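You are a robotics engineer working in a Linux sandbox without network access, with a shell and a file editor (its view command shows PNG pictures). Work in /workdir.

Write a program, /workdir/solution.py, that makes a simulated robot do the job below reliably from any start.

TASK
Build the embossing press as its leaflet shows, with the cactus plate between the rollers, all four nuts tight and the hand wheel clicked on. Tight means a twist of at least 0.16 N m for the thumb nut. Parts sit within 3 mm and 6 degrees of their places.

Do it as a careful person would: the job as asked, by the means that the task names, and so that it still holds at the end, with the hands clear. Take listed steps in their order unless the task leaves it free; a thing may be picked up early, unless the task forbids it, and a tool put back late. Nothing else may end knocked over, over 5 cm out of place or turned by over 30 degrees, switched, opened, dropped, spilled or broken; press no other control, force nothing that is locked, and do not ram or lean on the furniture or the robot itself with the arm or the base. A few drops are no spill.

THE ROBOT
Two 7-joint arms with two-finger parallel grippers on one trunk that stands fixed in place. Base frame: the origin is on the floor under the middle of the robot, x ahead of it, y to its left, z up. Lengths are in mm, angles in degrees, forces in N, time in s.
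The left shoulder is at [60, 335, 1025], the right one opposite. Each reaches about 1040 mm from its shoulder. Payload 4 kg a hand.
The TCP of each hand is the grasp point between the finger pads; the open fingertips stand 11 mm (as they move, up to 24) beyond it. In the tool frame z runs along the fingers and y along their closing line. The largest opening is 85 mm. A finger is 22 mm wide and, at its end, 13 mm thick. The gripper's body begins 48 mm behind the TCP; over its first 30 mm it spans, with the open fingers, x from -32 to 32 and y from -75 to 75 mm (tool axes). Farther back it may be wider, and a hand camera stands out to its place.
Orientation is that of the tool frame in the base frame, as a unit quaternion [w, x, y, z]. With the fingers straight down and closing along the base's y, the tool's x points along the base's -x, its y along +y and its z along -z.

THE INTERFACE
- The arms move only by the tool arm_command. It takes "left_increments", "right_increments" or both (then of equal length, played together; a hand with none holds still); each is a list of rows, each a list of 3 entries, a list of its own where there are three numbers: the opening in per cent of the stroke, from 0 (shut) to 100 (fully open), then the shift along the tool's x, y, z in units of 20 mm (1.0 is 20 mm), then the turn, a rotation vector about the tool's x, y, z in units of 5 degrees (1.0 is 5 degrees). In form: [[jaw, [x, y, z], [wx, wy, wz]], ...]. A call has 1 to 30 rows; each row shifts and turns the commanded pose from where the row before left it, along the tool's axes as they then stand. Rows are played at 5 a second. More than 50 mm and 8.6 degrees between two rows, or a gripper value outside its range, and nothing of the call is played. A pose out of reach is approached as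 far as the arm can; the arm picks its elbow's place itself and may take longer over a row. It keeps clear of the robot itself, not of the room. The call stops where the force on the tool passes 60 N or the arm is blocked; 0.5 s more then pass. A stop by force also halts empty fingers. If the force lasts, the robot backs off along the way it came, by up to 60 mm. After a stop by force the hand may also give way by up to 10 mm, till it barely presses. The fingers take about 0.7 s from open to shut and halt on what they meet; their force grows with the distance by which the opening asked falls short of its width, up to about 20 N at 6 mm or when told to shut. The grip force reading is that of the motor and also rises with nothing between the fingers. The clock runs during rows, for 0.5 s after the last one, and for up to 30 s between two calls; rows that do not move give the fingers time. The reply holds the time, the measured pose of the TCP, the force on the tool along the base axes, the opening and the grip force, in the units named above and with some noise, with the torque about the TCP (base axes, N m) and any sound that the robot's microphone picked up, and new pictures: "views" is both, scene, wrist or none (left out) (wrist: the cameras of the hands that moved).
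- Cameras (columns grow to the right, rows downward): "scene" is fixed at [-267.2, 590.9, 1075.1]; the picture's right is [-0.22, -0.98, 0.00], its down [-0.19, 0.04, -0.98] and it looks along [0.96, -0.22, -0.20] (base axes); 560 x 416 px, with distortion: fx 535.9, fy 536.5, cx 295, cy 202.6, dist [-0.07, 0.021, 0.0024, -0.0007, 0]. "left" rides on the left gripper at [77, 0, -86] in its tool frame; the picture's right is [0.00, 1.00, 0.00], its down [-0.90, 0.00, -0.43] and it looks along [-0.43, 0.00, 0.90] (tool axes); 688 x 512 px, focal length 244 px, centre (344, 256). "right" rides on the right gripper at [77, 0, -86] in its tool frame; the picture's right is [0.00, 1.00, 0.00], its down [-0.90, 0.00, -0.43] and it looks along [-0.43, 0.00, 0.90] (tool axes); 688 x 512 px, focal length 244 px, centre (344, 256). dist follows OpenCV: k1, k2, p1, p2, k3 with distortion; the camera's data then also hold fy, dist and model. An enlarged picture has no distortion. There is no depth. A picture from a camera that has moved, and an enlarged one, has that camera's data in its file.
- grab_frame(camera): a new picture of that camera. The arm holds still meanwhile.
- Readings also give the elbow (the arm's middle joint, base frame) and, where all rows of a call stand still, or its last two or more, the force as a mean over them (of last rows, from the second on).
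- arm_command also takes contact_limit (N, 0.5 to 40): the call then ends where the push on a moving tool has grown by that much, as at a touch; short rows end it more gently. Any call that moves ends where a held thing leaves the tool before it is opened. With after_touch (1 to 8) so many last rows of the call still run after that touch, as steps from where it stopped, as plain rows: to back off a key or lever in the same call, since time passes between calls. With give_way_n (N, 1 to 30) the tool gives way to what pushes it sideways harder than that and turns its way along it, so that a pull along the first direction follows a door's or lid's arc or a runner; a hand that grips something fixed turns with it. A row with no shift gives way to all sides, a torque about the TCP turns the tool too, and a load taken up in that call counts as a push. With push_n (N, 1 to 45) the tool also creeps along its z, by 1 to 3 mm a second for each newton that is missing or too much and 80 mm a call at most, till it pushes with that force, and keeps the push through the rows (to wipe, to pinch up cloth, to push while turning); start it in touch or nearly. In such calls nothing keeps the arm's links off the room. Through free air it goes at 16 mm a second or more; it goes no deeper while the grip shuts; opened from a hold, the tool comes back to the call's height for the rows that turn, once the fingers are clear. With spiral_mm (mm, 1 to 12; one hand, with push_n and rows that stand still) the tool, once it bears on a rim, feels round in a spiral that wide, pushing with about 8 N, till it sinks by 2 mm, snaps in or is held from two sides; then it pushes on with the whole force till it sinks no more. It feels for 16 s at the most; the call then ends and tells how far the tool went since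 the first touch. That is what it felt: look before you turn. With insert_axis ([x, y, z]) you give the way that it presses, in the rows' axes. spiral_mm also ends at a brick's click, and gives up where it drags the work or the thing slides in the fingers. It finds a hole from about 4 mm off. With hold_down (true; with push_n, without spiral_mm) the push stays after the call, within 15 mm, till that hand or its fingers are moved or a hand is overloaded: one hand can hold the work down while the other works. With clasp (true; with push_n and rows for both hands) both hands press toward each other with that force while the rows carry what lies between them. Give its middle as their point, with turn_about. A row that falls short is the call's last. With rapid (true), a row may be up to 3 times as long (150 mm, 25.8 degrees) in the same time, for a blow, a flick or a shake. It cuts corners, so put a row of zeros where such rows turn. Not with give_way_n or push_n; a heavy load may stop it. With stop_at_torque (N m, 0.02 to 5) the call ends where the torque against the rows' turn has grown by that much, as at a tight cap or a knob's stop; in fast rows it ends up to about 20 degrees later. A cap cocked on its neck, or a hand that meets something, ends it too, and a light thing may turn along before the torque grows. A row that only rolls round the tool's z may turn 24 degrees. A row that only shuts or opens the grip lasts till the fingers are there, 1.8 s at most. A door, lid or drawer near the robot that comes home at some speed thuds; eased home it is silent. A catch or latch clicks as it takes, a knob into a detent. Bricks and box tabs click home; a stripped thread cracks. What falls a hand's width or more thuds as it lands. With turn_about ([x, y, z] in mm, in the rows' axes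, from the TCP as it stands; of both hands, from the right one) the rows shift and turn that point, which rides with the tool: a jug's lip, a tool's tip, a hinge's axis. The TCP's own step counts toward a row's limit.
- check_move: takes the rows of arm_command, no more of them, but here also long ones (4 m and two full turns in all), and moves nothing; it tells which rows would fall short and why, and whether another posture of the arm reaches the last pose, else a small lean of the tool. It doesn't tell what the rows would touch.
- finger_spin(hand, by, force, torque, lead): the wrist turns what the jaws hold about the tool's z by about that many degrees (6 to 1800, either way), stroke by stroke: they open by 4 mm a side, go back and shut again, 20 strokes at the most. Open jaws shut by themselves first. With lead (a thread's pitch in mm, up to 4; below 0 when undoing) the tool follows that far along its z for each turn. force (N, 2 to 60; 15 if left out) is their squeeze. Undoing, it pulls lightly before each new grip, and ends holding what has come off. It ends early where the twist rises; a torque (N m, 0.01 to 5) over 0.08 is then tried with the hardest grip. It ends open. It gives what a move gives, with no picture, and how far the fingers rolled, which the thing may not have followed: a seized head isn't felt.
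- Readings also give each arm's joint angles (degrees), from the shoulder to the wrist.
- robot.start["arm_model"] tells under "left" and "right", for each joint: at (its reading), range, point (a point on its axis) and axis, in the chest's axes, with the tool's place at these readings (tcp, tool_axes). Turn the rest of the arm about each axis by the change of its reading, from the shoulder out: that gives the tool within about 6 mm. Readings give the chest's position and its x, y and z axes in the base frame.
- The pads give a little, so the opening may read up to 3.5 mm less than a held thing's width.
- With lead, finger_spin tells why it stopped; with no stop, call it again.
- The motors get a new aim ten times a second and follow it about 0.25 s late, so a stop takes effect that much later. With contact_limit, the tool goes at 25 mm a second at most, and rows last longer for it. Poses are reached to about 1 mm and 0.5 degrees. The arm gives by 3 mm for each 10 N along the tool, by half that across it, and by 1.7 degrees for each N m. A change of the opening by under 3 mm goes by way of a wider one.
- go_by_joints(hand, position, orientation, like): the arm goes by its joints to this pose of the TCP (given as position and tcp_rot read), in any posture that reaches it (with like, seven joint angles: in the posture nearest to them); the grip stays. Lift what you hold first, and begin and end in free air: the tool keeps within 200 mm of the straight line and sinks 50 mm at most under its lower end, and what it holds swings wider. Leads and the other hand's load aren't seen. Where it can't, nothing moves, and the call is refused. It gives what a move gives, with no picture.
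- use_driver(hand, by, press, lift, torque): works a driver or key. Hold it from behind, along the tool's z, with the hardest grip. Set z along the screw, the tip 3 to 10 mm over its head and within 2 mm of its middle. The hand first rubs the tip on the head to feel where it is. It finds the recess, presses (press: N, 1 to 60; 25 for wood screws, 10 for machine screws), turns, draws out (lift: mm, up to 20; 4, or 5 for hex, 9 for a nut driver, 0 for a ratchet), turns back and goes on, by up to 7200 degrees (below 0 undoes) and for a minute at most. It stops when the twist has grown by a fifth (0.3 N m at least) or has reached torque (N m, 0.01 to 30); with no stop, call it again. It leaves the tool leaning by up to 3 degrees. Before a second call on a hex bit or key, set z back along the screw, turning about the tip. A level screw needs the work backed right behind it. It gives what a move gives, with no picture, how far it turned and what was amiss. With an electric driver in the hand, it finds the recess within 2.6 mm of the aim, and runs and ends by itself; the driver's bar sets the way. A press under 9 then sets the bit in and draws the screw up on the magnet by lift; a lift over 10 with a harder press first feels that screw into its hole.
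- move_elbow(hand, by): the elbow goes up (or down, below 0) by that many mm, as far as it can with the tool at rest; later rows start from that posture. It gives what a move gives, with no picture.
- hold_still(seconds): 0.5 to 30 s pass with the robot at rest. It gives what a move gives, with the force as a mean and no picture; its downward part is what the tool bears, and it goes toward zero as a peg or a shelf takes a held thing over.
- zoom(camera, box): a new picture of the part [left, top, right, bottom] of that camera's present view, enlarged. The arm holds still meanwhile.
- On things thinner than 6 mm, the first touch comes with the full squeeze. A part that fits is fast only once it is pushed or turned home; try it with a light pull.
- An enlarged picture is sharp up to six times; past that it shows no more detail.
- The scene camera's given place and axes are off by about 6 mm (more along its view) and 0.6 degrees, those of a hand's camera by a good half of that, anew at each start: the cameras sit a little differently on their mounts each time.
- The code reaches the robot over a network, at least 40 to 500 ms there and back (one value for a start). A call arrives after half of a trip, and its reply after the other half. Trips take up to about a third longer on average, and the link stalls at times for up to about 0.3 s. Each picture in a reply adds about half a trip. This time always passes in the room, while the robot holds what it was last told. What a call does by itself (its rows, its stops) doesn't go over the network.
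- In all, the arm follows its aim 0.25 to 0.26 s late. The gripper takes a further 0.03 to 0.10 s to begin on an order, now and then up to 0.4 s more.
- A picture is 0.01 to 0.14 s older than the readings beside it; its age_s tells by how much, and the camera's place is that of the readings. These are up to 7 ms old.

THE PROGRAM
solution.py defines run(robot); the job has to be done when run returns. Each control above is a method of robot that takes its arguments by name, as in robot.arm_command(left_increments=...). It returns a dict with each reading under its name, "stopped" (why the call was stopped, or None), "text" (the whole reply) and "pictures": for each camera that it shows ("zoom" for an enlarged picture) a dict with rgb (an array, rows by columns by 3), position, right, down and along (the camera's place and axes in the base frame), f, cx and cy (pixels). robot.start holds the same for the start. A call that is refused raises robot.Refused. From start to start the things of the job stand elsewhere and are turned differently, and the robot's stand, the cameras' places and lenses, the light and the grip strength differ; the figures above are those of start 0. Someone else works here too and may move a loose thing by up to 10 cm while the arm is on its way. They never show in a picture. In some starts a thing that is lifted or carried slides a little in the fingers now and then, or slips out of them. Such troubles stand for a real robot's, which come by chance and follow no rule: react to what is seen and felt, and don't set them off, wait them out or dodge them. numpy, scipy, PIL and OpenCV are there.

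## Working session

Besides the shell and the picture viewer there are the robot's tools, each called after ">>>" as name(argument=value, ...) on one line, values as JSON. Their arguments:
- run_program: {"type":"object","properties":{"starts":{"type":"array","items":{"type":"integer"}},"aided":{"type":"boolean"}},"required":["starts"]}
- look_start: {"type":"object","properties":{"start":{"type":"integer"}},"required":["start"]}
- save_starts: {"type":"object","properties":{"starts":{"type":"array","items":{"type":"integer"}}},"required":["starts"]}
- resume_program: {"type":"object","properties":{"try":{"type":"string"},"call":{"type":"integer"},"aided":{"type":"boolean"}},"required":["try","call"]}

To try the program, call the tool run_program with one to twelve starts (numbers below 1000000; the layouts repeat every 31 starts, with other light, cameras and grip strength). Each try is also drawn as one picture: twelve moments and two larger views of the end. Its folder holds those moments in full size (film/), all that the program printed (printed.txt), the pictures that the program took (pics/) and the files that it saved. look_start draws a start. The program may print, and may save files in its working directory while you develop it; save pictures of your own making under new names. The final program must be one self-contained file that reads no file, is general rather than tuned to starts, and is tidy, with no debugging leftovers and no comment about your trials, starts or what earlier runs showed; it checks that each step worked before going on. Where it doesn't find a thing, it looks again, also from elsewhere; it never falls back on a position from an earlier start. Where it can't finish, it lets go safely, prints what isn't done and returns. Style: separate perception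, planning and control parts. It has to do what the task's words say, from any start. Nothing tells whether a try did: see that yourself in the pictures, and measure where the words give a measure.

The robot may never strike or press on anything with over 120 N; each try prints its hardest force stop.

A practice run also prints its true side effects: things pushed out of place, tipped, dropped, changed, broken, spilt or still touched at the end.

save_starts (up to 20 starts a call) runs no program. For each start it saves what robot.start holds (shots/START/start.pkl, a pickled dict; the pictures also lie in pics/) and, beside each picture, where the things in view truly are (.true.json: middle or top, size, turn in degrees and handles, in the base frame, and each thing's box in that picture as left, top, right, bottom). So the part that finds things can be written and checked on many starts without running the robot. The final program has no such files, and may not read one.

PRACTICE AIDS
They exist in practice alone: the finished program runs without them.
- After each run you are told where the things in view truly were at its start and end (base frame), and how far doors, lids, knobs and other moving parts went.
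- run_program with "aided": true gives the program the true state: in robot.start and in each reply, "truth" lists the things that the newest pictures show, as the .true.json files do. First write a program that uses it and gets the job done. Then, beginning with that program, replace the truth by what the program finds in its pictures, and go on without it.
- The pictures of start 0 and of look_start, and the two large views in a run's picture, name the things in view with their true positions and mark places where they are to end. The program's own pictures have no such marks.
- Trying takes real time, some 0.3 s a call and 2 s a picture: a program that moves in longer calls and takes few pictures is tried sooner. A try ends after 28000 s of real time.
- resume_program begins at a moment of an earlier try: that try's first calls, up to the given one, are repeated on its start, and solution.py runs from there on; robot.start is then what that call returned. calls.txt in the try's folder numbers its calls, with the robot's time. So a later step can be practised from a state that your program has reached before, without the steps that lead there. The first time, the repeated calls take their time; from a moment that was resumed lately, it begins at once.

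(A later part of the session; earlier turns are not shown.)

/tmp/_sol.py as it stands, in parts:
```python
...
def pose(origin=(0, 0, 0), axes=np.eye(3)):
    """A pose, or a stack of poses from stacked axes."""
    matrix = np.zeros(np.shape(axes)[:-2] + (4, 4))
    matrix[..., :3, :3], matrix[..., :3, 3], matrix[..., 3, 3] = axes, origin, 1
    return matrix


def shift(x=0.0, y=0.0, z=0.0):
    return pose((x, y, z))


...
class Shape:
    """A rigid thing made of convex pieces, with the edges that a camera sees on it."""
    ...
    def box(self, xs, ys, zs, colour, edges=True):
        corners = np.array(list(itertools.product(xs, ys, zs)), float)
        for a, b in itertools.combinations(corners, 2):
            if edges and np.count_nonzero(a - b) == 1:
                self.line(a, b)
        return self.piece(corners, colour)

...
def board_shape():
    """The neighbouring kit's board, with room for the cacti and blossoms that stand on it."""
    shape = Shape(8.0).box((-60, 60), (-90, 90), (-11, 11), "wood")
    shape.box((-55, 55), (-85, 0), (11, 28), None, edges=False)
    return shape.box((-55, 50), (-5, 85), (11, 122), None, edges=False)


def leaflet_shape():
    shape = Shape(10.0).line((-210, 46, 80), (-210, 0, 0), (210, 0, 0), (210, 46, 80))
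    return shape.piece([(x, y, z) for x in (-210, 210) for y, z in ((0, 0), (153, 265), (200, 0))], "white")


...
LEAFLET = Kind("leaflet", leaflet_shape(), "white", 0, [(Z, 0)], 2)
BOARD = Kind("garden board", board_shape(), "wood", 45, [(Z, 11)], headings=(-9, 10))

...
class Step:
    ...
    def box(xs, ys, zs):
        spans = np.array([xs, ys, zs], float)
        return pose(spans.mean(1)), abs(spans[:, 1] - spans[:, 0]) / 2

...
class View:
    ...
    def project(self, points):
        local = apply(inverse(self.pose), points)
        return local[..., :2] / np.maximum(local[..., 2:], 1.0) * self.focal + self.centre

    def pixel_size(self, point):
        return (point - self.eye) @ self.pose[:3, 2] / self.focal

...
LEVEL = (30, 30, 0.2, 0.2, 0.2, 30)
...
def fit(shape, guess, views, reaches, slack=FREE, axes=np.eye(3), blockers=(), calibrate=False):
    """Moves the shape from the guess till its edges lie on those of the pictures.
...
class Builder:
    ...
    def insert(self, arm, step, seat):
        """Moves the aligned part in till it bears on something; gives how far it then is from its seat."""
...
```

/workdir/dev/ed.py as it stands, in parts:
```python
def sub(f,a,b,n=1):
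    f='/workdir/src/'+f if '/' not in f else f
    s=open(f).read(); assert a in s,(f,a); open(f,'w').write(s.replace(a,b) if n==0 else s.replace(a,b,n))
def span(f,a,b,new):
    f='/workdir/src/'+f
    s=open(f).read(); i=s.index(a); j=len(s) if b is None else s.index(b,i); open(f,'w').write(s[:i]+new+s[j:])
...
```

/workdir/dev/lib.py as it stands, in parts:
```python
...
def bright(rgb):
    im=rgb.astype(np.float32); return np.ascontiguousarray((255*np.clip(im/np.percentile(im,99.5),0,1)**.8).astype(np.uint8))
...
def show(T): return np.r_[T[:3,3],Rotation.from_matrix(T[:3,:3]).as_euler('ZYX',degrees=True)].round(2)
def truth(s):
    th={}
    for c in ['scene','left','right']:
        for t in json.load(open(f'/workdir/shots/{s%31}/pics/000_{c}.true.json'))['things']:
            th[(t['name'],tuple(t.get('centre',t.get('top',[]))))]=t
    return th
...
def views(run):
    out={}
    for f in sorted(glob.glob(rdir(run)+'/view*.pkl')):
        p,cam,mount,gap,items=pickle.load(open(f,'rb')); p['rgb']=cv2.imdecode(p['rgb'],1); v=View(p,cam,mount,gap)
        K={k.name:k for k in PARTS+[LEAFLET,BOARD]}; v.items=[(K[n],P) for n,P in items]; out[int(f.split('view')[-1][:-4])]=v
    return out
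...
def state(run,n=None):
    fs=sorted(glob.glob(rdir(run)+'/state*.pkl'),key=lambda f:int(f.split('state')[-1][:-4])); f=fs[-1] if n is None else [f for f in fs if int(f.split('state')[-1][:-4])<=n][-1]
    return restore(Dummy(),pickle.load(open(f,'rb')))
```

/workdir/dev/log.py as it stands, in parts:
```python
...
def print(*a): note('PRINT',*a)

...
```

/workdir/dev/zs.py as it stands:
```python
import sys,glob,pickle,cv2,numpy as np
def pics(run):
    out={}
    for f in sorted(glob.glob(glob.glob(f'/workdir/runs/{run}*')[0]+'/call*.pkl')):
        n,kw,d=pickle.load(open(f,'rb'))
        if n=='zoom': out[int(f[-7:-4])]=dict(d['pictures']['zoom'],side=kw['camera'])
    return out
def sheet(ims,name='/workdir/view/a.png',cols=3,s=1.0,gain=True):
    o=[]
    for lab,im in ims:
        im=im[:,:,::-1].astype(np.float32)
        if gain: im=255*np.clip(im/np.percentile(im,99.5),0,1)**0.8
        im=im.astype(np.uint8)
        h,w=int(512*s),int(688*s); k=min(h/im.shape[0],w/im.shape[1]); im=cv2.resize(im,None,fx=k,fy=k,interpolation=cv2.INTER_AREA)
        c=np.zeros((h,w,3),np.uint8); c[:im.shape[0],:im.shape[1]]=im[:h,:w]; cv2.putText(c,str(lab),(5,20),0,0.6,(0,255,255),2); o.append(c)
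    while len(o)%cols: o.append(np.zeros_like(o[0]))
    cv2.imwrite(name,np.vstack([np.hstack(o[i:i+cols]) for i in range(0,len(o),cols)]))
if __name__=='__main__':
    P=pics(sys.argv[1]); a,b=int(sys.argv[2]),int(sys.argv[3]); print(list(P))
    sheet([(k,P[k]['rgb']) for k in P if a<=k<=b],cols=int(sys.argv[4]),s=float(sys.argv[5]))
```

```bash
cd /workdir; cat dev/build.py dev/log.py dev/lib.py dev/resume.py dev/ed.py dev/s.py dev/why.py dev/v.py
```

```text
import glob,sys,re
src=''.join(open(f).read() for f in sorted(glob.glob('/workdir/src/*.py')))
if sys.argv[1:]==['final']:
    src=''.join(l for l in src.splitlines(True) if not l.lstrip().startswith('note('))
else:
    for f in sys.argv[1:]: src+='\n\n'+open(f).read()
    src+=open('/workdir/dev/log.py').read()
open('/workdir/solution.py','w').write(src); compile(src,'solution.py','exec'); print(len(src.splitlines()),'lines')


import pickle as _pk, time as _tm, traceback as _tb, builtins as _bi, sys as _sys
class _Log:
    def __init__(s,robot):
        s._r=robot; s.start=robot.start; s.Refused=robot.Refused; s._n=0
        _pk.dump(('start',{},robot.start),open('call000.pkl','wb'))
    def __getattr__(s,name):
        def f(**kw):
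            t=_tm.time(); d=getattr(s._r,name)(**kw); s._n+=1
            k={a:(b if 'increments' not in a else len(b)) for a,b in kw.items()}
            side=kw.get('hand') or next((a.split('_')[0] for a in kw if 'increments' in a),None)
            extra=[l for l in d['text'].split('\n') if not l.startswith(('left_','right_','t:','chest','joints allow')) and 'joints allow' not in l]
            rd=f"{d[side+'_position']} F{d[side+'_force']} T{d[side+'_torque']} gap {d[side+'_finger_gap']} j7 {d[side+'_joint angles'][6]} j6 {d[side+'_joint angles'][5]}" if side and side+'_position' in d else ''
            if name=='zoom': extra=[]; k={}
            if name=='go_by_joints': k={'hand':side}
            note(f'#{s._n} {name} {k} t={d.get("t")} r{_tm.time()-t:.1f} c{_tm.process_time():.0f} {rd} {" | ".join(extra)}')
            q=dict(d)
            if name=='zoom': q['pictures']={}
            if q.get('pictures'): q['pictures']={c:dict(p,rgb=cv2.imencode('.jpg',p['rgb'],[1,98,cv2.IMWRITE_JPEG_SAMPLING_FACTOR,0x111111])[1]) for c,p in q['pictures'].items()}
            _pk.dump((name,kw,q),open(f'call{s._n:03d}.pkl','wb'))
            return d
        return f
_f=None
def note(*a):
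    global _f
    if _f is None: _f=open('log.txt','w')
    with np.printoptions(precision=2,suppress=True,linewidth=200): _bi.print(*a,file=_f,flush=True)
def show(T): return "["+" ".join(f"{x:.1f}" for x in np.r_[T[:3,3],Rotation.from_matrix(T[:3,:3]).as_euler('ZYX',degrees=True)])+"]"
_zoom=Arm.zoom; _scenes=[]; _init=Scene.__init__
def _i(s): _init(s); _scenes.append(s)
Scene.__init__=_i
_vi=View.__init__
def _v(s,picture,*a): _vi(s,picture,*a); s._p=picture
View.__init__=_v
def _z(s,points):
    v=_zoom(s,points); p=dict(v._p,rgb=cv2.imencode('.jpg',v._p['rgb'],[1,98,cv2.IMWRITE_JPEG_SAMPLING_FACTOR,0x111111])[1])
    _pk.dump((p,v.pose,v.mount,v.gap,[(t.kind.name,t.place) for t in _scenes[-1].things+_scenes[-1].seated]),open(f'view{s.robot._n:03d}.pkl','wb')); return v
Arm.zoom=_z
_run=run
def run(robot):
    t=_tm.time()
    try: _run(_Log(robot))
    except Exception:
        note(_tb.format_exc()); _bi.print(_tb.format_exc()[-150:])
    note('real',_tm.time()-t,'cpu',_tm.process_time())
def print(*a): note('PRINT',*a)

def _state(b):
    sc=b.scene; T=lambda ts:[(t.kind.name,t.place,t.score,t.pixel) for t in ts]
    return dict(things=T(sc.things),seated=T(sc.seated),bare=sc.bare,wood=sc.wood,start=b.lookout.robot.start,
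        arms=[{k:v for k,v in vars(a).items() if k not in('robot','load')} for a in b.arms])
def dump(b):
    n=b.lookout.robot._n; st=_state(b); st['start']={k:v for k,v in st['start'].items() if k!='truth'}
    st['start']['pictures']={c:dict(p,rgb=np.zeros(p['rgb'].shape[:2]+(0,),np.uint8)) for c,p in st['start']['pictures'].items()}
    _pk.dump(st,open(f'state{n:03d}.pkl','wb')); return n
def restore(robot,st):
    robot.start=st['start']; b=Builder(robot); K={k.name:k for k in PARTS+[LEAFLET,BOARD]}
    b.arms.sort(key=lambda a:a.side!=st['arms'][0]['side'])
    for a,d in zip(b.arms,st['arms']): vars(a).update(d)
    sc=b.scene; sc.things,sc.seated=([Thing(K[n],*x) for n,*x in st[k]] for k in('things','seated')); sc.bare,sc.wood=st['bare'],st['wood']
    return b
import glob,sys,pickle,json,os,time
_src=''.join(open(f).read() for f in sorted(glob.glob('/workdir/src/*.py')))
open('/tmp/_sol.py','w').write(_src)
exec(compile(_src,'/tmp/_sol.py','exec'))
sys.path.insert(0,'/workdir/dev')
from zs import sheet
np.set_printoptions(precision=2,suppress=True,linewidth=170)
def qpose(d,s):
    q=d[s+'_tcp_rot']; return pose(d[s+'_position'],Rotation.from_quat([*q[1:],q[0]]).as_matrix())
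def given(p): return pose(p['position'],Rotation.from_matrix(np.array([p[k] for k in ('right','down','along')]).T).as_matrix())
def bright(rgb):
    im=rgb.astype(np.float32); return np.ascontiguousarray((255*np.clip(im/np.percentile(im,99.5),0,1)**.8).astype(np.uint8))
def draw(view,items,im=None,hand=False,col=(255,0,255),r=12):
    im=bright(view.rgb) if im is None else im
    for shape,place in items:
        P,_=shape.edges(apply(inverse(place),view.eye))
        for u in view.project(apply(place,P)):
            if abs(u).max()<3000: cv2.circle(im,tuple(np.round(u*16).astype(int).tolist()),r,col,-1,cv2.LINE_AA,4)
    if hand:
        c,_=cv2.findContours((view.clear<.5).astype(np.uint8),cv2.RETR_LIST,cv2.CHAIN_APPROX_NONE); cv2.drawContours(im,c,-1,(0,255,0),1)
    return im
def show(T): return np.r_[T[:3,3],Rotation.from_matrix(T[:3,:3]).as_euler('ZYX',degrees=True)].round(2)
def truth(s):
    th={}
    for c in ['scene','left','right']:
        for t in json.load(open(f'/workdir/shots/{s%31}/pics/000_{c}.true.json'))['things']:
            th[(t['name'],tuple(t.get('centre',t.get('top',[]))))]=t
    return th
def note(*a): pass
def rdir(run): return sorted(glob.glob(f'/workdir/runs/{run}' if '_' in str(run) else f'/workdir/runs/*_start{run}'))[-1]
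def calls(run):
    out={}
    for f in sorted(glob.glob(rdir(run)+'/call*.pkl')):
        n,kw,d=pickle.load(open(f,'rb'))
        for p in (d.get('pictures') or {}).values():
            if p['rgb'].ndim<3: p['rgb']=cv2.imdecode(p['rgb'],1)
        out[int(f.split('call')[-1][:-4])]=(n,kw,d)
    return out
def old_views(run,F,mounts={}):
    out={}
    for i,(n,kw,d) in calls(run).items():
        if 'left_position' in d: last=d
        if n in('zoom','grab_frame') and kw['camera']!='scene':
            s=kw['camera']; p=list(d['pictures'].values())[0]; m=mounts.get(s,np.eye(4)); out[i]=View(p,inverse(F)@given(p)@m,CAMERA@m,last[s+'_finger_gap'])
    return out
def views(run):
    out={}
    for f in sorted(glob.glob(rdir(run)+'/view*.pkl')):
        p,cam,mount,gap,items=pickle.load(open(f,'rb')); p['rgb']=cv2.imdecode(p['rgb'],1); v=View(p,cam,mount,gap)
        K={k.name:k for k in PARTS+[LEAFLET,BOARD]}; v.items=[(K[n],P) for n,P in items]; out[int(f.split('view')[-1][:-4])]=v
    return out
exec(open('/workdir/dev/log.py').read().split('def print(')[1].split('\n',1)[1])
class Dummy: _n=0
def state(run,n=None):
    fs=sorted(glob.glob(rdir(run)+'/state*.pkl'),key=lambda f:int(f.split('state')[-1][:-4])); f=fs[-1] if n is None else [f for f in fs if int(f.split('state')[-1][:-4])<=n][-1]
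    return restore(Dummy(),pickle.load(open(f,'rb')))
import sys,glob,os,pickle,base64,zlib
d=sorted(glob.glob(f'/workdir/runs/{sys.argv[1]}' if '_' in sys.argv[1] else f'/workdir/runs/*_start{sys.argv[1]}'))[-1]; n=int(sys.argv[2])
blob=base64.b64encode(zlib.compress(open(f'{d}/state{n:03d}.pkl','rb').read())).decode()
open('/tmp/resume_extra.py','w').write(f'''
def run(robot):
    import base64,zlib
    robot._n={n}
    restore(robot,_pk.loads(zlib.decompress(base64.b64decode("{blob}")))).work()
''')
os.system('python3 /workdir/dev/build.py /tmp/resume_extra.py'); print(os.path.basename(d),n)
def sub(f,a,b,n=1):
    f='/workdir/src/'+f if '/' not in f else f
    s=open(f).read(); assert a in s,(f,a); open(f,'w').write(s.replace(a,b) if n==0 else s.replace(a,b,n))
def span(f,a,b,new):
    f='/workdir/src/'+f
    s=open(f).read(); i=s.index(a); j=len(s) if b is None else s.index(b,i); open(f,'w').write(s[:i]+new+s[j:])
G,M,V,S,P,R,A,L,J='00_geometry.py 10_models.py 20_view.py 30_scene.py 40_planning.py 50_grips.py 60_arm.py 65_lookout.py 70_job.py'.split()
import sys,glob,re
run=sys.argv[1]; d=sorted(glob.glob(f'/workdir/runs/{run}' if '_' in run else f'/workdir/runs/*_start{run}'))[-1]
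L=open(d+'/log.txt').read().split('\n'); pat=sys.argv[2] if len(sys.argv)>2 else None; lim=int(sys.argv[3]) if len(sys.argv)>3 else 60
on=pat is None; n=0; out=[]
for l in L:
    m=re.match(r'#(\d+) (\w+)',l)
    if m:
        n=int(m[1]); x=re.search(r' j6 [-\d.]+ (.+)$',l)
        if not x: continue
        t=x[1].replace('; the commanded pose is now the measured one','')
        if re.fullmatch(r'stopped: contact.*|.*touch.*',t) and 'heard' not in t and 'left the' not in t and m[2]=='arm_command' and len(t)<120: continue
        l=f'{m[2]} {t}'
    if l.startswith('STEP') and pat: on=bool(re.search(pat,l))
    if not on or l.startswith(('   seed','   new','   review','route','press','Trace','  ')) and not l.startswith('   slid') or not l: continue
    l=re.sub(r'-?\d+\.\d{3,}',lambda m:f'{float(m[0]):.2f}',l).replace('-0.0 ','0 ').replace('.0 ',' ').replace('.0]',']')
    out.append(f'{n} {l}'[:230])
print('\n'.join(out[:lim]))
import sys; sys.path.insert(0,'/workdir/dev')
from lib import *
import collections
def why(b,th,n=3,width=None):
    sc=b.scene; ob=b.lookout.obstacles([th]); lift=lift_for(th,Obstacles(sc.solid_clouds([th]))); print(th.kind.name,show(th.place),'lift',lift)
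    named=[('frame',FRAME.cloud),('wood',np.vstack([sc.cells[sc.wood]+h*Z for h in (3,11)]))]+[(t.kind.name,t.cloud) for t in sc.things+sc.seated if t is not th]
    for a in b.arms:
        t=time.time(); s=Stances(a,th.kind,th.place,ob,lift); u=s.usable(); ok=np.isfinite(s.least)
        print(' ',a.side,{float(w):(int((ok&(s.grips.widths==w)).sum()),int((u&(s.grips.widths==w)).sum())) for w in set(s.grips.widths)},round(time.time()-t,1))
        for w in set(s.grips.widths):
            for g in np.argsort(s.least+s.grips.costs+1e9*(s.grips.widths!=w))[:n]:
                if ok[g] and s.grips.widths[g]==w:
                    tool=s.places[s.costs[g].argmin()]@s.grips.tools[g]; o=min(w+9,FULL_GAP)
                    c={k:round(c,1) for k,pts in named+[('wall',np.zeros((0,3)))] if (c:=Obstacles([pts]).clearance(tool,hand_boxes(o),3))<1}
                    print('   ',w,show(tool).round(),round(s.least[g]+s.grips.costs[g]),round(s.room(tool,w,o,5),1),'wall' if 'wall' in c else c)
def pick(b,x,y): return min(b.scene.things,key=lambda t:length(t.position[:2]-(x,y)))
if __name__=='__main__':
    for a in sys.argv[1:]:
        r,x,y=a.split(','); b=state(r); why(b,pick(b,float(x),float(y)),2)
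import sys; sys.path.insert(0,'/workdir/dev')
from lib import *
V=views(sys.argv[1]); ids=[i for i in V if any(int(a.split('-')[0])<=i<=int(a.split('-')[-1]) for a in sys.argv[2].split(','))]
ov='-n' not in sys.argv; n=len(ids); cols=1 if n==1 else 2 if n in(2,4) else 3 if n<=9 else 4 if n<=12 else 6
sheet([(i,draw(V[i],[(FRAME,np.eye(4))]+[(k.shape,p) for k,p in V[i].items] if ov else [],hand=ov,r=14)) for i in ids],cols=cols,s={1:1.4,2:1.15,3:.85,4:.66,6:.45}[cols],gain=False); print(ids)
```

```bash
cd /workdir; ls runs/017_start18/state*; python3 dev/s.py 017_start18 'cap bar' 60; tail -3 runs/017_start18/calls.txt; cat runs/017_start18/log.txt | tail -5
```

```text
runs/017_start18/state021.pkl
runs/017_start18/state044.pkl
runs/017_start18/state070.pkl
runs/017_start18/state091.pkl
runs/017_start18/state099.pkl
runs/017_start18/state128.pkl
runs/017_start18/state152.pkl
runs/017_start18/state174.pkl
runs/017_start18/state196.pkl
runs/017_start18/state218.pkl
runs/017_start18/state241.pkl
runs/017_start18/state263.pkl
runs/017_start18/state267.pkl
runs/017_start18/state274.pkl
runs/017_start18/state278.pkl
runs/017_start18/state282.pkl
runs/017_start18/state286.pkl
runs/017_start18/state290.pkl
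263 STEP back cap bar
263 STATE 263
267 inspected [-319.5 -21.1 5.3 -89.9 0 -0] 0.95
267 PRINT back cap bar: the cap bar can't be taken hold of
267 STATE 267
274 inspected [-318.8 -20.5 5.2 -90.1 0 -0.3] 0.94
274 PRINT back cap bar: the cap bar can't be taken hold of
274 STATE 274
278 inspected [-318.8 -20.5 5.2 -90.1 0 -0.3] 0.94
278 PRINT back cap bar: the cap bar can't be taken hold of
278 STATE 278
282 inspected [-319.5 -21 5.3 -89.9 -0.1 0] 0.96
282 PRINT back cap bar: the cap bar can't be taken hold of
282 STATE 282
286 inspected [-319.6 -20.6 5.4 -90.1 0.1 -0.5] 0.91
286 PRINT back cap bar: the cap bar can't be taken hold of
286 STATE 286
290 inspected [-319.5 -21.2 5.3 -90 -0.2 -0] 0.95
290 PRINT back cap bar: the cap bar can't be taken hold of
290 STATE 290
294 inspected [-319.5 -21 5.3 -89.9 -0.2 0.1] 0.96
294 PRINT back cap bar: the cap bar can't be taken hold of
294 <run_path>.Trouble: back cap bar
294 real 916.63 cpu 169.79
292 655.1 s zoom
293 658.4 s go_by_joints
294 658.7 s zoom
  File "solution.py", line 2122, in work
    raise Trouble(step.name)
<run_path>.Trouble: back cap bar

real 916.63126039505 cpu 169.789312168
```

```bash
cd /workdir; export OMP_NUM_THREADS=1 OPENBLAS_NUM_THREADS=1; python3 - <<'E'
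import sys; sys.path.insert(0,'dev')
from lib import *
th=truth(18)
for k,t in th.items(): print({a:b for a,b in t.items() if a not in('box',)})
F=pickle.load(open('dev/frames.pkl','rb')); print(type(F), list(F)[:3] if hasattr(F,'__iter__') else '')
E
grep -h "garden board" runs/01[2-7]_*/log.txt | grep -v "seed\|new\|review" | head -30
```

```text
{'name': 'brass bearing block', 'centre': [741.0, 130.0, 756.0], 'size': [28.0, 19.0, 32.0], 'yaw': -102.0, 'tilt': 0, 'foot_top_z': [740.0, 772.0]}
{'name': 'brass bearing block', 'centre': [597.0, 251.0, 756.0], 'size': [28.0, 19.0, 32.0], 'yaw': 29.0, 'tilt': 0, 'foot_top_z': [740.0, 772.0]}
{'name': 'brass bearing block', 'centre': [555.0, 294.0, 756.0], 'size': [28.0, 19.0, 32.0], 'yaw': -80.0, 'tilt': 0, 'foot_top_z': [740.0, 772.0]}
{'name': 'brass bearing block', 'centre': [698.0, 243.0, 756.0], 'size': [28.0, 19.0, 32.0], 'yaw': 33.0, 'tilt': 0, 'foot_top_z': [740.0, 772.0]}
{'name': 'steel roller', 'centre': [457.0, 514.0, 761.0], 'size': [26.0, 26.0, 125.0], 'yaw': -39.0, 'tilt': 90, 'foot_top_z': [747.0, 775.0]}
{'name': 'black roller', 'centre': [412.0, 563.0, 761.0], 'size': [26.0, 26.0, 106.0], 'yaw': -39.0, 'tilt': 90, 'foot_top_z': [747.0, 775.0]}
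{'name': 'cactus embossing plate', 'centre': [672.0, 459.0, 759.0], 'size': [170.0, 52.0, 6.0], 'yaw': -45.0, 'tilt': 0, 'foot_top_z': [756.0, 762.0]}
{'name': 'feed table', 'centre': [478.0, 371.0, 749.0], 'size': [80.0, 54.0, 6.0], 'yaw': -76.0, 'tilt': 7, 'foot_top_z': [740.0, 757.0]}
{'name': 'yellow cap bar', 'centre': [726.0, 190.0, 745.0], 'size': [84.0, 16.0, 10.0], 'yaw': -142.0, 'tilt': 0, 'foot_top_z': [740.0, 750.0]}
{'name': 'feed table', 'centre': [781.0, 350.0, 759.0], 'size': [80.0, 54.0, 6.0], 'yaw': -45.0, 'tilt': 0, 'foot_top_z': [756.0, 762.0]}
{'name': 'yellow cap bar', 'centre': [351.0, 589.0, 745.0], 'size': [84.0, 16.0, 10.0], 'yaw': 45.0, 'tilt': 0, 'foot_top_z': [740.0, 750.0]}
{'name': 'thumb nut', 'centre': [495.0, 612.0, 747.0], 'size': [24.0, 24.0, 14.0], 'yaw': 54.0, 'tilt': 0, 'foot_top_z': [740.0, 754.0]}
{'name': 'thumb nut', 'centre': [451.0, 692.0, 747.0], 'size': [24.0, 24.0, 14.0], 'yaw': 119.0, 'tilt': 0, 'foot_top_z': [740.0, 754.0]}
{'name': 'thumb nut', 'centre': [612.0, 770.0, 747.0], 'size': [24.0, 24.0, 14.0], 'yaw': -124.0, 'tilt': 0, 'foot_top_z': [740.0, 754.0]}
{'name': 'thumb nut', 'centre': [525.0, 722.0, 747.0], 'size': [24.0, 24.0, 14.0], 'yaw': -63.0, 'tilt': 0, 'foot_top_z': [740.0, 754.0]}
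{'name': 'red hand wheel', 'centre': [855.0, 203.0, 771.0], 'size': [55.0, 55.0, 22.0], 'yaw': -80.0, 'tilt': 90, 'foot_top_z': [742.0, 801.0]}
<class 'dict'> [0, 1, 2]
  garden board [-4.1566e+02 -8.1300e+00  1.1010e+01  1.6000e-01  2.1000e-01  3.0000e-02] 0.58 
  garden board [-4.0901e+02  1.8400e+00  1.1000e+01  1.9000e-01  1.9000e-01 -1.0000e-02] 0.62 
  garden board [-409.2 -0.2 11.0 0.4 0.2 0.0] 0.59 
  garden board [-408.8 -4.8 11.0 0.1 0.2 0.0] 0.63 
  garden board [-410.0 -2.7 10.9 -0.1 0.2 0.1] 0.61 
  garden board [-409.6 -1.6 11.0 -0.1 0.2 0.1] 0.62 
  garden board [-409.8 -4.7 10.9 -0.1 0.3 0.0] 0.60 
  garden board [-408.9 -1.1 11.1 0.1 0.1 -0.1] 0.58 
  garden board [-409.5 -1.0 11.0 -0.1 0.0 -0.0] 0.64 
  garden board [-409.9 -3.1 11.0 0.1 0.2 0.1] 0.63 
  garden board [-411.9 -2.9 11.0 -0.2 0.1 -0.0] 0.67 
```

```bash
cd /workdir; export OMP_NUM_THREADS=1 OPENBLAS_NUM_THREADS=1; python3 - <<'E'
import sys; sys.path.insert(0,'dev')
from lib import *
ims=[]
for r,ids in (('017_start18',None),('017_start2',None),('017_start5',None),('017_start11',None),('017_start23',None),('012_start29',None)):
    try: V=views(r)
    except Exception as e: print(r,e); continue
    best=[]
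    for i,v in V.items():
        c=v.project(np.array([[-409,-6,40.]]))[0]
        if 120<c[0]<560 and 100<c[1]<400 and (np.array([-409,-6,40.])-v.eye)@v.pose[:3,2]>0: best.append(i)
    print(r,best)
    for i in best[:1 if r!='017_start18' else 2]:
        v=V[i]; c=v.project(np.array([[-409,-6,50.]]))[0].astype(int); h=int(150/v.pixel_size(np.array([-409,-6,40.])))
        im=bright(v.rgb)[max(0,c[1]-h):c[1]+h,max(0,c[0]-h):c[0]+h]; ims.append((f'{r} {i}',cv2.resize(im,(450,450))))
sheet(ims,cols=3,s=1,gain=False)
E
```

```text
017_start18 [115]
017_start2 [19]
017_start5 []
017_start11 []
017_start23 []
012_start29 []
```

View /workdir/view/a.png

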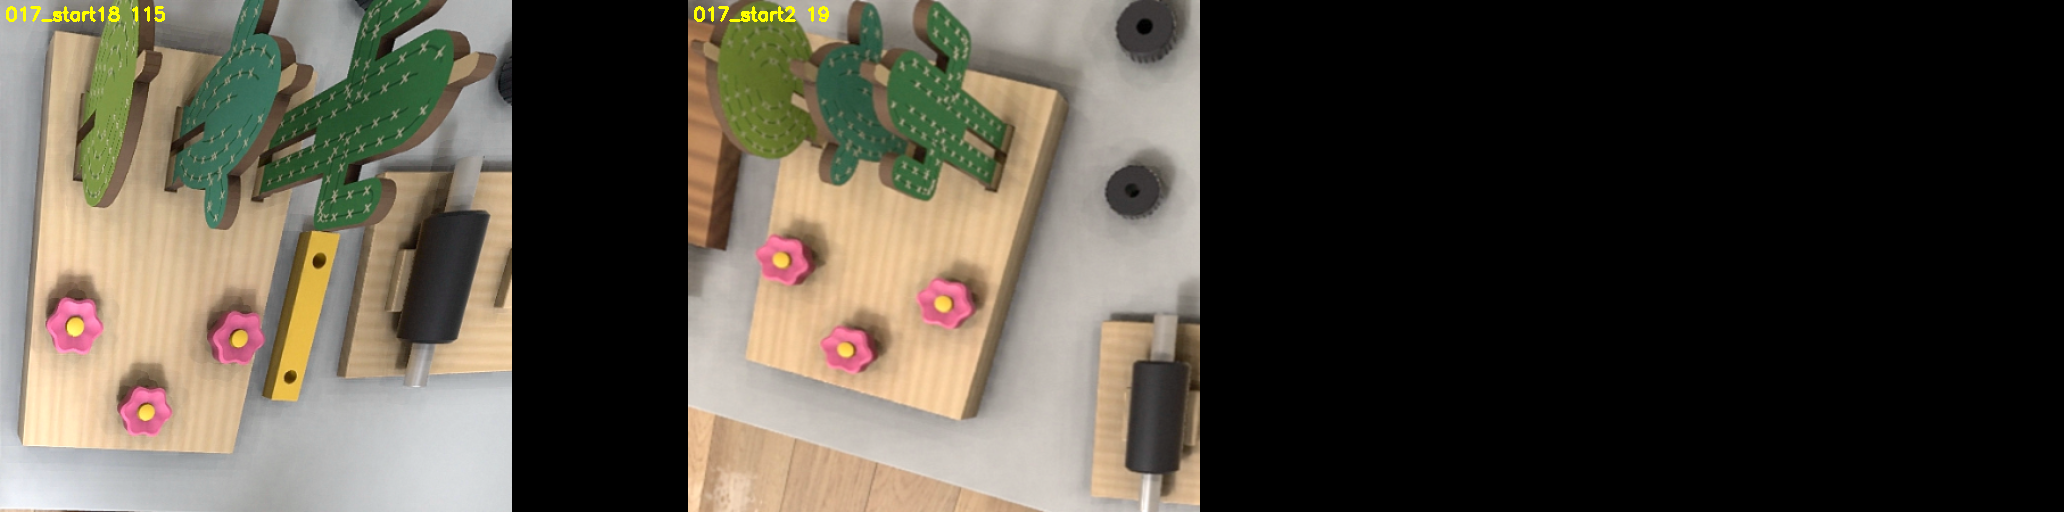

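```bash
cd /workdir; export OMP_NUM_THREADS=1 OPENBLAS_NUM_THREADS=1; python3 - <<'E'
import sys; sys.path.insert(0,'dev')
from ed import *
span(M,'    shape = Shape(8.0).box((-60, 60), (-90, 90)','def leaflet_shape','''    shape = Shape(8.0).box((-60, 60), (-85, 85), (-12, 12), "wood")
    shape.box((-56, 56), (-76, -9), (12, 27), None, edges=False)
    return shape.box((-48, 48), (9, 92), (12, 115), None, edges=False)


''')
sub(M,'"wood", 45, [(Z, 11)]','"wood", 45, [(Z, 12)]')
E
python3 - <<'E'
import sys; sys.path.insert(0,'dev')
from lib import *
ims=[]
for r,i in (('017_start18',115),('017_start2',19),('017_start18',20),('017_start11',20),('017_start5',20),('017_start23',20)):
    V=views(r); b=state(r); sc=b.scene
    cand=[j for j,v in V.items() if abs(v.project(np.array([[-409,-6,20.]]))[0]-v.size/2).max()<300 and v.pixel_size(np.array([-409,-6,20.]))>0]
    if i not in V or i not in cand:
        if not cand: continue
        i=cand[0]
    v=V[i]
    for h in (20,22,24,26,28):
      for L in (160,165,170,175):
        sh=Shape(8.0).box((-60,60),(-L/2,L/2),(-h/2,h/2),'wood')
        f=fit(sh,shift(-409,-6,h/2),[v],(6,3,2,1),LEVEL)
        if f.support>0.6: print(r,i,h,L,show(f.place)[:4],round(f.support,2))
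E
```

```text
017_start18 115 20 160 [-405.52  -11.27    9.65    0.15] 0.73
017_start18 115 20 165 [-405.54   -8.79    9.58    0.15] 0.75
017_start18 115 20 170 [-405.52   -6.32    9.64    0.11] 0.74
017_start18 115 20 175 [-405.56   -3.73    9.66    0.17] 0.77
017_start18 115 22 160 [-405.57  -10.54   11.04    0.17] 0.7
017_start18 115 22 165 [-405.57   -8.     11.12    0.19] 0.68
017_start18 115 22 170 [-405.58   -5.44   11.23    0.2 ] 0.71
017_start18 115 22 175 [-405.57   -3.28   10.64    0.17] 0.7
017_start18 115 24 160 [-405.68  -10.13   11.82    0.14] 0.7
017_start18 115 24 165 [-405.65   -7.58   12.01    0.11] 0.71
017_start18 115 24 170 [-405.76   -4.81   12.34    0.14] 0.73
017_start18 115 24 175 [-405.75   -2.42   12.19    0.18] 0.75
017_start18 115 26 160 [-405.82   -9.41   13.06    0.17] 0.66
017_start18 115 26 165 [-405.84   -6.91   13.02    0.19] 0.68
017_start18 115 26 170 [-405.82   -4.47   13.01    0.22] 0.7
017_start18 115 26 175 [-405.83   -2.11   12.74    0.19] 0.7
017_start18 115 28 160 [-405.96   -8.87   14.04    0.18] 0.66
017_start18 115 28 165 [-405.94   -6.41   14.04    0.11] 0.67
017_start18 115 28 170 [-405.93   -3.95   13.86    0.16] 0.72
017_start18 115 28 175 [-405.95   -1.49   13.88    0.16] 0.67
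017_start2 19 20 160 [-409.69   -1.18    9.93   -0.06] 0.63
017_start2 19 20 165 [-409.68   -9.01    9.96   -0.05] 0.71
017_start2 19 20 170 [-409.66   -6.44   10.     -0.03] 0.76
017_start2 19 20 175 [-409.65   -4.06    9.89   -0.05] 0.68
017_start2 19 22 160 [-409.44  -10.93   11.09   -0.08] 0.69
017_start2 19 22 165 [-409.52   -8.5    11.1    -0.05] 0.7
017_start2 19 22 170 [-409.55   -6.33   10.79   -0.05] 0.75
017_start2 19 22 175 [-409.53   -3.68   10.94   -0.03] 0.69
017_start2 19 24 160 [-409.16  -10.6    11.99   -0.14] 0.63
017_start2 19 24 165 [-409.16   -8.17   11.92   -0.1 ] 0.65
017_start2 19 24 170 [-409.28   -5.96   11.73   -0.18] 0.64
017_start2 19 24 175 [-409.12   -3.08   11.99   -0.16] 0.65
017_start2 19 28 160 [-406.8    -9.82   13.92    0.01] 0.6
017_start2 19 28 165 [-406.51   -6.85   14.25    0.03] 0.61
017_start18 19 20 165 [-405.14   -3.24   10.18   -0.2 ] 0.62
017_start18 19 20 175 [-409.28   -5.26   10.09    0.  ] 0.69
017_start18 19 22 160 [-409.01   -0.98   11.02    0.03] 0.6
017_start18 19 22 165 [-404.76   -3.38   10.93   -0.11] 0.61
017_start18 19 22 170 [-408.89   -6.42   11.3     0.15] 0.69
017_start18 19 22 175 [-409.01   -4.73   10.85   -0.01] 0.67
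017_start18 19 24 170 [-404.78   -6.25   11.85    0.35] 0.7
017_start11 19 20 175 [-409.97   -7.56   10.01   -0.04] 0.65
017_start11 19 22 175 [-409.77   -6.7    11.07    0.04] 0.68
017_start11 19 24 160 [-405.3    -2.5    11.99   -0.01] 0.61
017_start11 19 24 165 [-405.41   -4.9    11.87   -0.18] 0.6
017_start11 19 24 170 [-405.64   -7.89   12.26    0.33] 0.71
017_start11 19 24 175 [-409.44   -6.14   11.85    0.08] 0.61
017_start5 20 20 160 [-412.03   -1.04    9.89   -0.25] 0.67
017_start5 20 20 165 [-412.07   -3.61    9.95   -0.22] 0.71
017_start5 20 20 170 [-412.08   -9.37   10.02   -0.21] 0.76
017_start5 20 20 175 [-412.27   -7.83    9.57   -0.32] 0.74
017_start5 20 22 160 [-411.93   -1.41   11.08   -0.18] 0.68
017_start5 20 22 165 [-411.99   -3.74   10.95   -0.24] 0.71
017_start5 20 22 170 [-412.02   -8.88   11.04   -0.2 ] 0.74
017_start5 20 22 175 [-411.96   -6.27   11.04   -0.19] 0.76
017_start5 20 24 165 [-411.7   -10.71   11.91   -0.21] 0.63
017_start5 20 24 170 [-411.47   -7.47   12.34   -0.12] 0.68
017_start5 20 24 175 [-411.72   -5.75   11.9    -0.24] 0.69
017_start5 20 26 170 [-409.66   -7.2    13.21   -0.16] 0.66
017_start5 20 26 175 [-409.57   -5.16   12.92   -0.26] 0.61
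017_start5 20 28 160 [-409.19   -2.41   14.     -0.3 ] 0.68
017_start5 20 28 165 [-409.32   -9.2    13.97   -0.28] 0.63
017_start5 20 28 170 [-409.35   -7.05   13.76   -0.3 ] 0.75
017_start5 20 28 175 [-409.34   -4.32   13.9    -0.31] 0.67
017_start23 19 20 160 [-410.1    -0.58    9.98    0.1 ] 0.63
017_start23 19 20 170 [-409.93   -6.48   10.51    0.3 ] 0.63
017_start23 19 20 175 [-410.05   -4.88   10.      0.15] 0.71
017_start23 19 22 160 [-409.82  -11.7    11.01    0.21] 0.63
017_start23 19 22 165 [-405.63   -3.06   11.01   -0.02] 0.61
017_start23 19 22 170 [-409.73   -6.16   11.26    0.3 ] 0.7
017_start23 19 22 175 [-409.89   -4.34   10.94    0.19] 0.71
017_start23 19 24 160 [-409.52  -10.78   12.01    0.25] 0.63
017_start23 19 24 170 [-409.57   -5.85   11.98    0.24] 0.71
017_start23 19 24 175 [-409.61   -3.45   11.93    0.21] 0.65
017_start23 19 28 170 [-408.25   -4.41   13.86    0.07] 0.65
017_start23 19 28 175 [-408.16   -1.53   14.06    0.14] 0.62
```

```bash
cd /workdir; export OMP_NUM_THREADS=1 OPENBLAS_NUM_THREADS=1; python3 - <<'E'
import sys; sys.path.insert(0,'dev')
from ed import *
span(M,'    shape = Shape(8.0).box((-60, 60), (-85, 85)','def leaflet_shape','''    shape = Shape(8.0).box((-60, 60), (-85, 85), (-10, 10), "wood")
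    shape.box((-56, 56), (-76, -9), (10, 29), None, edges=False)
    return shape.box((-48, 48), (9, 92), (10, 117), None, edges=False)


''')
sub(M,'"wood", 45, [(Z, 12)]','"wood", 45, [(Z, 10)]')
E
python3 dev/why.py 017_start18,-319,-21; python3 dev/resume.py 017_start18 263
```

```text
cap bar [-319.47  -21.19    5.29  -90.02   -0.21   -0.03] lift [ 0.  0. 30.]
  left {16.0: (338, 18), 10.0: (0, 0)} 2.9
    16 [-319.  -18.   27.   90.    8. -180.] 7 -4.6 {'garden board': -4.6}
    16 [-319.  -21.   26.   90.    0. -180.] 7 -4.6 {'garden board': -4.6}
  right {16.0: (2, 2), 10.0: (0, 0)} 0.0
    16 [-319.  -75.   25.   90.  -52. -180.] 84 3.4 {}
    16 [-319.  -75.   26.   90.  -52. -180.] 87 3.4 {}
2195 lines
017_start18 263
```

>>> resume_program(try="017_start18", call=263)

```text
start 18: the program ran to its end; ended at 1289 s after 147 calls; force stops 0; side effects: ep nut2 is still touched; picture: runs/018_start18/film.png
truly, at the start (base frame, mm): brass bearing block middle [741.0, 130.0, 756.0], turned -102.0 degrees; brass bearing block middle [597.0, 251.0, 756.0], turned 29.0 degrees; brass bearing block middle [555.0, 294.0, 756.0], turned -80.0 degrees; brass bearing block middle [698.0, 243.0, 756.0], turned 33.0 degrees; steel roller middle [457.0, 514.0, 761.0], turned -39.0 degrees; black roller middle [412.0, 563.0, 761.0], turned -39.0 degrees; cactus embossing plate middle [672.0, 459.0, 759.0], turned -45.0 degrees; feed table middle [478.0, 371.0, 749.0], turned -76.0 degrees; yellow cap bar middle [726.0, 190.0, 745.0], turned -142.0 degrees; feed table middle [781.0, 350.0, 759.0], turned -45.0 degrees; yellow cap bar middle [351.0, 589.0, 745.0], turned 45.0 degrees; thumb nut middle [495.0, 612.0, 747.0], turned 54.0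 degrees; thumb nut middle [451.0, 692.0, 747.0], turned 119.0 degrees; thumb nut middle [612.0, 770.0, 747.0], turned -124.0 degrees; thumb nut middle [525.0, 722.0, 747.0], turned -63.0 degrees; red hand wheel middle [855.0, 203.0, 771.0], turned -80.0 degrees
truly, at the end (base frame, mm): brass bearing block middle [562.0, 350.0, 799.0], turned -45.0 degrees; brass bearing block middle [562.0, 350.0, 766.0], turned -45.0 degrees; brass bearing block middle [619.0, 407.0, 766.0], turned -45.0 degrees; brass bearing block middle [619.0, 406.0, 799.0], turned -45.0 degrees; steel roller middle [584.0, 372.0, 777.0], turned -45.0 degrees; black roller middle [591.0, 379.0, 809.0], turned -45.0 degrees; cactus embossing plate middle [592.0, 379.0, 793.0], turned -45.0 degrees; feed table middle [631.0, 338.0, 787.0], turned 134.0 degrees; yellow cap bar middle [562.0, 351.0, 820.0], turned 135.0 degrees; feed table middle [550.0, 419.0, 787.0], turned -45.0 degrees; yellow cap bar middle [618.0, 406.0, 820.0], turned -45.0 degrees; thumb nut middle [598.0, 427.0, 832.0], turned 17.0 degrees; thumb nut middle [639.0, 386.0, 834.0], turned 111.0 degrees; thumb nut middle [612.0, 769.0, 777.0], turned -124.0 degrees; thumb nut middle [542.0, 370.0, 833.0], turned -133.0 degrees; red hand wheel middle [855.0, 203.0, 771.0], turned -80.0 degrees
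~~~~~~~~~~~~~~~~~~~~~~~~~~~~~~~~~~~~~~~~~~~~~^^
  File "solution.py", line 2122, in work
    raise Trouble(step.name)
<run_path>.Trouble: thumb nut 4
```

```bash
cd /workdir; python3 dev/s.py 018_start18 'cap bar|nut' 150
```

```text
0 STEP back cap bar
0 STATE 263
267 inspected [-319.9 -20.8 5.2 -89.9 -0.1 0.1] 0.95
267 TRANSFER left [-28 0 -24.1 0 0 0] [-319.9 -48.7 29.4 90.1 0.1 179.9] [-28 40 104.1 0 0 180] [ 0.  0. 30.] 25 32 43.59
269 hover [-319.4 -21.4 5.8 -90 -0.5 -0.3] 0.93 119 (1.00, 0.50)
274 in hand [1.1 -0.5 -0.8 -0.4 -0.4 -0.1] 0.92 72
277 in hand [0.1 0 0 0 0.1 0] 0.89 72
279 inserted 1.27 [-0.1 0.6 -1.3 -0.2 -0.1 0.1] [-0.76 -1.18  2.81]
280 in hand [0.2 0.1 -0.1 0 0.1 0] 0.91 56
280 to go 1.36
284 SEATED back cap bar [0.2 0.5 1.1 0.3 -0.4 1.3] 0.94 110
284 STEP front cap bar
284 STATE 284
288 inspected [228.9 -37.9 5 -96.7 -0.3 -0.2] 0.96
288 TRANSFER left [28 0 -24.1 0 0 0] [232.3 -10 28.9 83.3 0.3 -179.8] [28 -40 104.1 0 0 180] [ 0.  0. 30.] 32 32 24.41
290 hover [227.8 -37.3 4.8 -96.7 -0.2 -0.2] 0.94 96 (1.27, 0.09)
295 in hand [-0.3 -0.4 -0.1 0.2 0 0.1] 0.91 53
298 in hand [-0.1 -0.1 0.1 -0.1 0 -0] 0.91 52
300 arm_command stopped in row 13 (left hand): the force on the tool changed by as much as was asked; the commanded pose now lies on the row's line, as far along as the tool got
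300 inserted 0.90 [-0.3 -1.2 -0.9 0.2 -0.1 -0.1] [ 0.36 -0.77  0.4 ]
301 in hand [0 0 0.1 -0.1 0 0] 0.88 38
301 to go 0.88
305 SEATED front cap bar [-0.8 0.9 0.6 0.2 0.6 1.3] 0.95 105
305 STEP thumb nut 1
305 STATE 305
309 inspected [-234.1 97.5 7 178.5 0 0] 0.85
309 TRANSFER left [0 0 21.7 90 0 180] [-234.1 97.5 28.7 73.5 0 -180] [-29 40 113.7 60 0 180] [ 0.  0. 30.] 40 40 5.35
311 hover [-234 95.7 6.9 178.5 -0.1 0.1] 0.90 78 (1.78, 0.15)
316 in hand [-0.2 -2.4 -1.3 0 -0.1 0.6] 0.82 43
319    slid [0 -0.4 -0.7 0 0 2.1] 0.81 43 firm 0.78 43
319 in hand [0 -0.3 -0.5 0 0 0.2] 0.78 43
321 arm_command stopped in row 7 (left hand): the force on the tool changed by as much as was asked; the commanded pose now lies on the row's line, as far along as the tool got
321 inserted 9.40 [-0.1 -0.7 -9.4 0 0 0.4] [-1.06  0.92  0.7 ]
322 arm_command the left tool went since the first touch: [-2.6, 0.0, -5.9] | stopped in row 3 (left hand): it sank and bears again, or is held from two sides
322 spiralled 3.63 [-3 -1.2 -3.6 0.2 -0.3 -0.5] [ 0.43 -1.13 -0.19]
323 finger_spin fingers rolled: 920 | strokes: 6
323 spun [-3.1 -0.4 -2.8 -159 0.6 -0.3]
324 finger_spin fingers rolled: 900 | strokes: 6
324 spun [-3.2 0.2 -1.5 -158.8 0.7 -1]
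325 finger_spin fingers rolled: 336 | strokes: 4 | stopped: the twist at the wrist rose to the torque asked for
325 spun [-4.6 0.9 0 154.9 -0.1 -1.2]
329 SEATED thumb nut 1 [0.5 2.1 -2.4 0 1.3 1.3] 0.85 73
329 STEP thumb nut 2
329 STATE 329
333 inspected [-321.9 120.5 7.1 -179.8 0 0] 0.84
333 STAGING left [0 6.6 19.5 90 7.5 180] [-318.6 126.2 26.6 60.2 7.5 -180] [-144.7 -78.3 26.5 60 7.5 180] [ 0.  0. 30.] 40 40 14.39
336 hover [-321.9 121.4 7 -179.8 -0.1 0.1] 0.89 78 (0.90, 0.14)
341 in hand [-0.2 -2.9 -1.1 0 -0.1 0.7] 0.80 46
343 in hand [0 -0.3 -0.3 0 0 0.2] 0.84 46
347 STATE 347
351 inspected [-145.5 -80.6 7.1 -27.9 0 -0.1] 0.88
351 TRANSFER left [0 0 21.7 90 0 180] [-145.5 -80.5 28.8 62.1 0.1 180] [29 40 113.7 45 0 180] [ 0.  0. 30.] 40 40 11.40
353 hover [-146.6 -80.6 6.9 -27.9 0 -0.3] 0.88 78 (1.03, 0.14)
358 in hand [-0.2 -2.2 -0.8 0 0 0.4] 0.82 45
361    slid [0 0.1 -0.1 0 0.2 2.1] 0.84 45 firm 0.79 45
361 in hand [0 -0.2 -0.3 0 0.1 0.2] 0.79 45
363 arm_command stopped in row 8 (left hand): the force on the tool changed by as much as was asked; the commanded pose now lies on the row's line, as far along as the tool got
363 inserted 8.91 [-1.1 -0.7 -8.9 0.1 0 -0] [ 0.21  0.77 -0.81]
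364 arm_command the left tool went since the first touch: [-2.7, 0.1, -5.3] | stopped in row 3 (left hand): it sank and bears again, or is held from two sides
364 spiralled 3.13 [-3.6 -1 -3.1 0 0.8 0.4] [-0.43 -0.15 -0.7 ]
365 finger_spin fingers rolled: 900 | strokes: 6
365 spun [-3.4 -2 -1.7 -179.4 -1.4 0.6]
366 finger_spin fingers rolled: 900 | strokes: 6
366 spun [-2.3 -0.8 -0.5 -179.1 -0.9 1]
370 SEATED thumb nut 2 [2.4 1.9 -1 0 -0.1 1] 0.85 78
370 STEP thumb nut 3
370 STATE 370
375 inspected [-289.8 195.6 6.9 -179.7 0 0] 0.90
375 TRANSFER left [0 0 21.7 90 0 180] [-289.8 195.6 28.7 90.3 0 180] [-29 -40 113.7 45 0 180] [ 0.  0. 30.] 40 40 5.21
377 hover [-290.8 195 6.8 -179.7 0 0.2] 0.90 78 (1.15, 0.16)
382    slid [-0.2 -2.2 -2.4 0 0 -3.8] 0.87 43 firm 0.80 43
382 in hand [-0.2 -1.2 -1 0 0.2 -0] 0.80 43
385    slid [0 -1 -1.3 0 0 -3.7] 0.88 43 firm 0.79 43
385 in hand [0 -0.2 -0.3 0 0.1 -0.1] 0.79 43
387 arm_command stopped in row 7 (left hand): the force on the tool changed by as much as was asked; the commanded pose now lies on the row's line, as far along as the tool got
387 inserted 10.36 [0.5 0.6 -10.4 -0.1 -0.1 -0.1] [-2.26 -0.28  0.91]
388 arm_command the left tool went since the first touch: [-2.8, 0.9, -5.8] | stopped in row 3 (left hand): it sank and bears again, or is held from two sides
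388 spiralled 4.68 [-1.8 -1 -4.7 0.1 0.2 -0.4] [ 0.28 -0.   -0.5 ]
389 finger_spin fingers rolled: 920 | strokes: 6
389 spun [-0.5 -0.2 -2.7 -159.7 0.2 1.3]
390 finger_spin fingers rolled: 900 | strokes: 6
390 spun [-1 -0.7 -0.1 -159 0.7 0.6]
394 SEATED thumb nut 3 [1.8 0.6 -2.2 0 -0.9 0.8] 0.87 78
394 STEP thumb nut 4
394 STATE 394
399 inspected [-262.8 292.7 6.9 179.9 0 -0] 0.86
399 STAGING left [0 5.6 21 90 15 180] [-266.8 288.7 27.8 -135.1 15 180] [165.9 -81.2 28 30 15 180] [ 0.  0. 30.] 40 40 21.82
399 PRINT thumb nut 4: the left arm finds no clear way
399 STATE 399
403 inspected [-261.9 292 6.9 -179 0 -0.1] 0.84
403 STAGING left [0 5.6 21 90 15 180] [-265.8 287.9 27.8 -134 15.1 180] [165.9 -81.2 28 30 15 180] [ 0.  0. 30.] 40 40 21.88
405 hover [-262.8 291.7 6.6 -179 -0.1 -0] 0.88 79 (0.98, 0.11)
410 in hand [-0.3 -1.5 -0.7 0 -0.2 -0.4] 0.87 50
410 PRINT thumb nut 4: the left arm finds no clear way
410 STATE 410
410 PRINT thumb nut 4: the left arm finds no clear way
410 STATE 410
410 PRINT thumb nut 4: the left arm finds no clear way
410 STATE 410
410 PRINT thumb nut 4: the left arm finds no clear way
410 STATE 410
410 PRINT thumb nut 4: the left arm finds no clear way
410 STATE 410
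410 PRINT thumb nut 4: the left arm finds no clear way
410 <run_path>.Trouble: thumb nut 4
410 real 840.47 cpu 69.65
```

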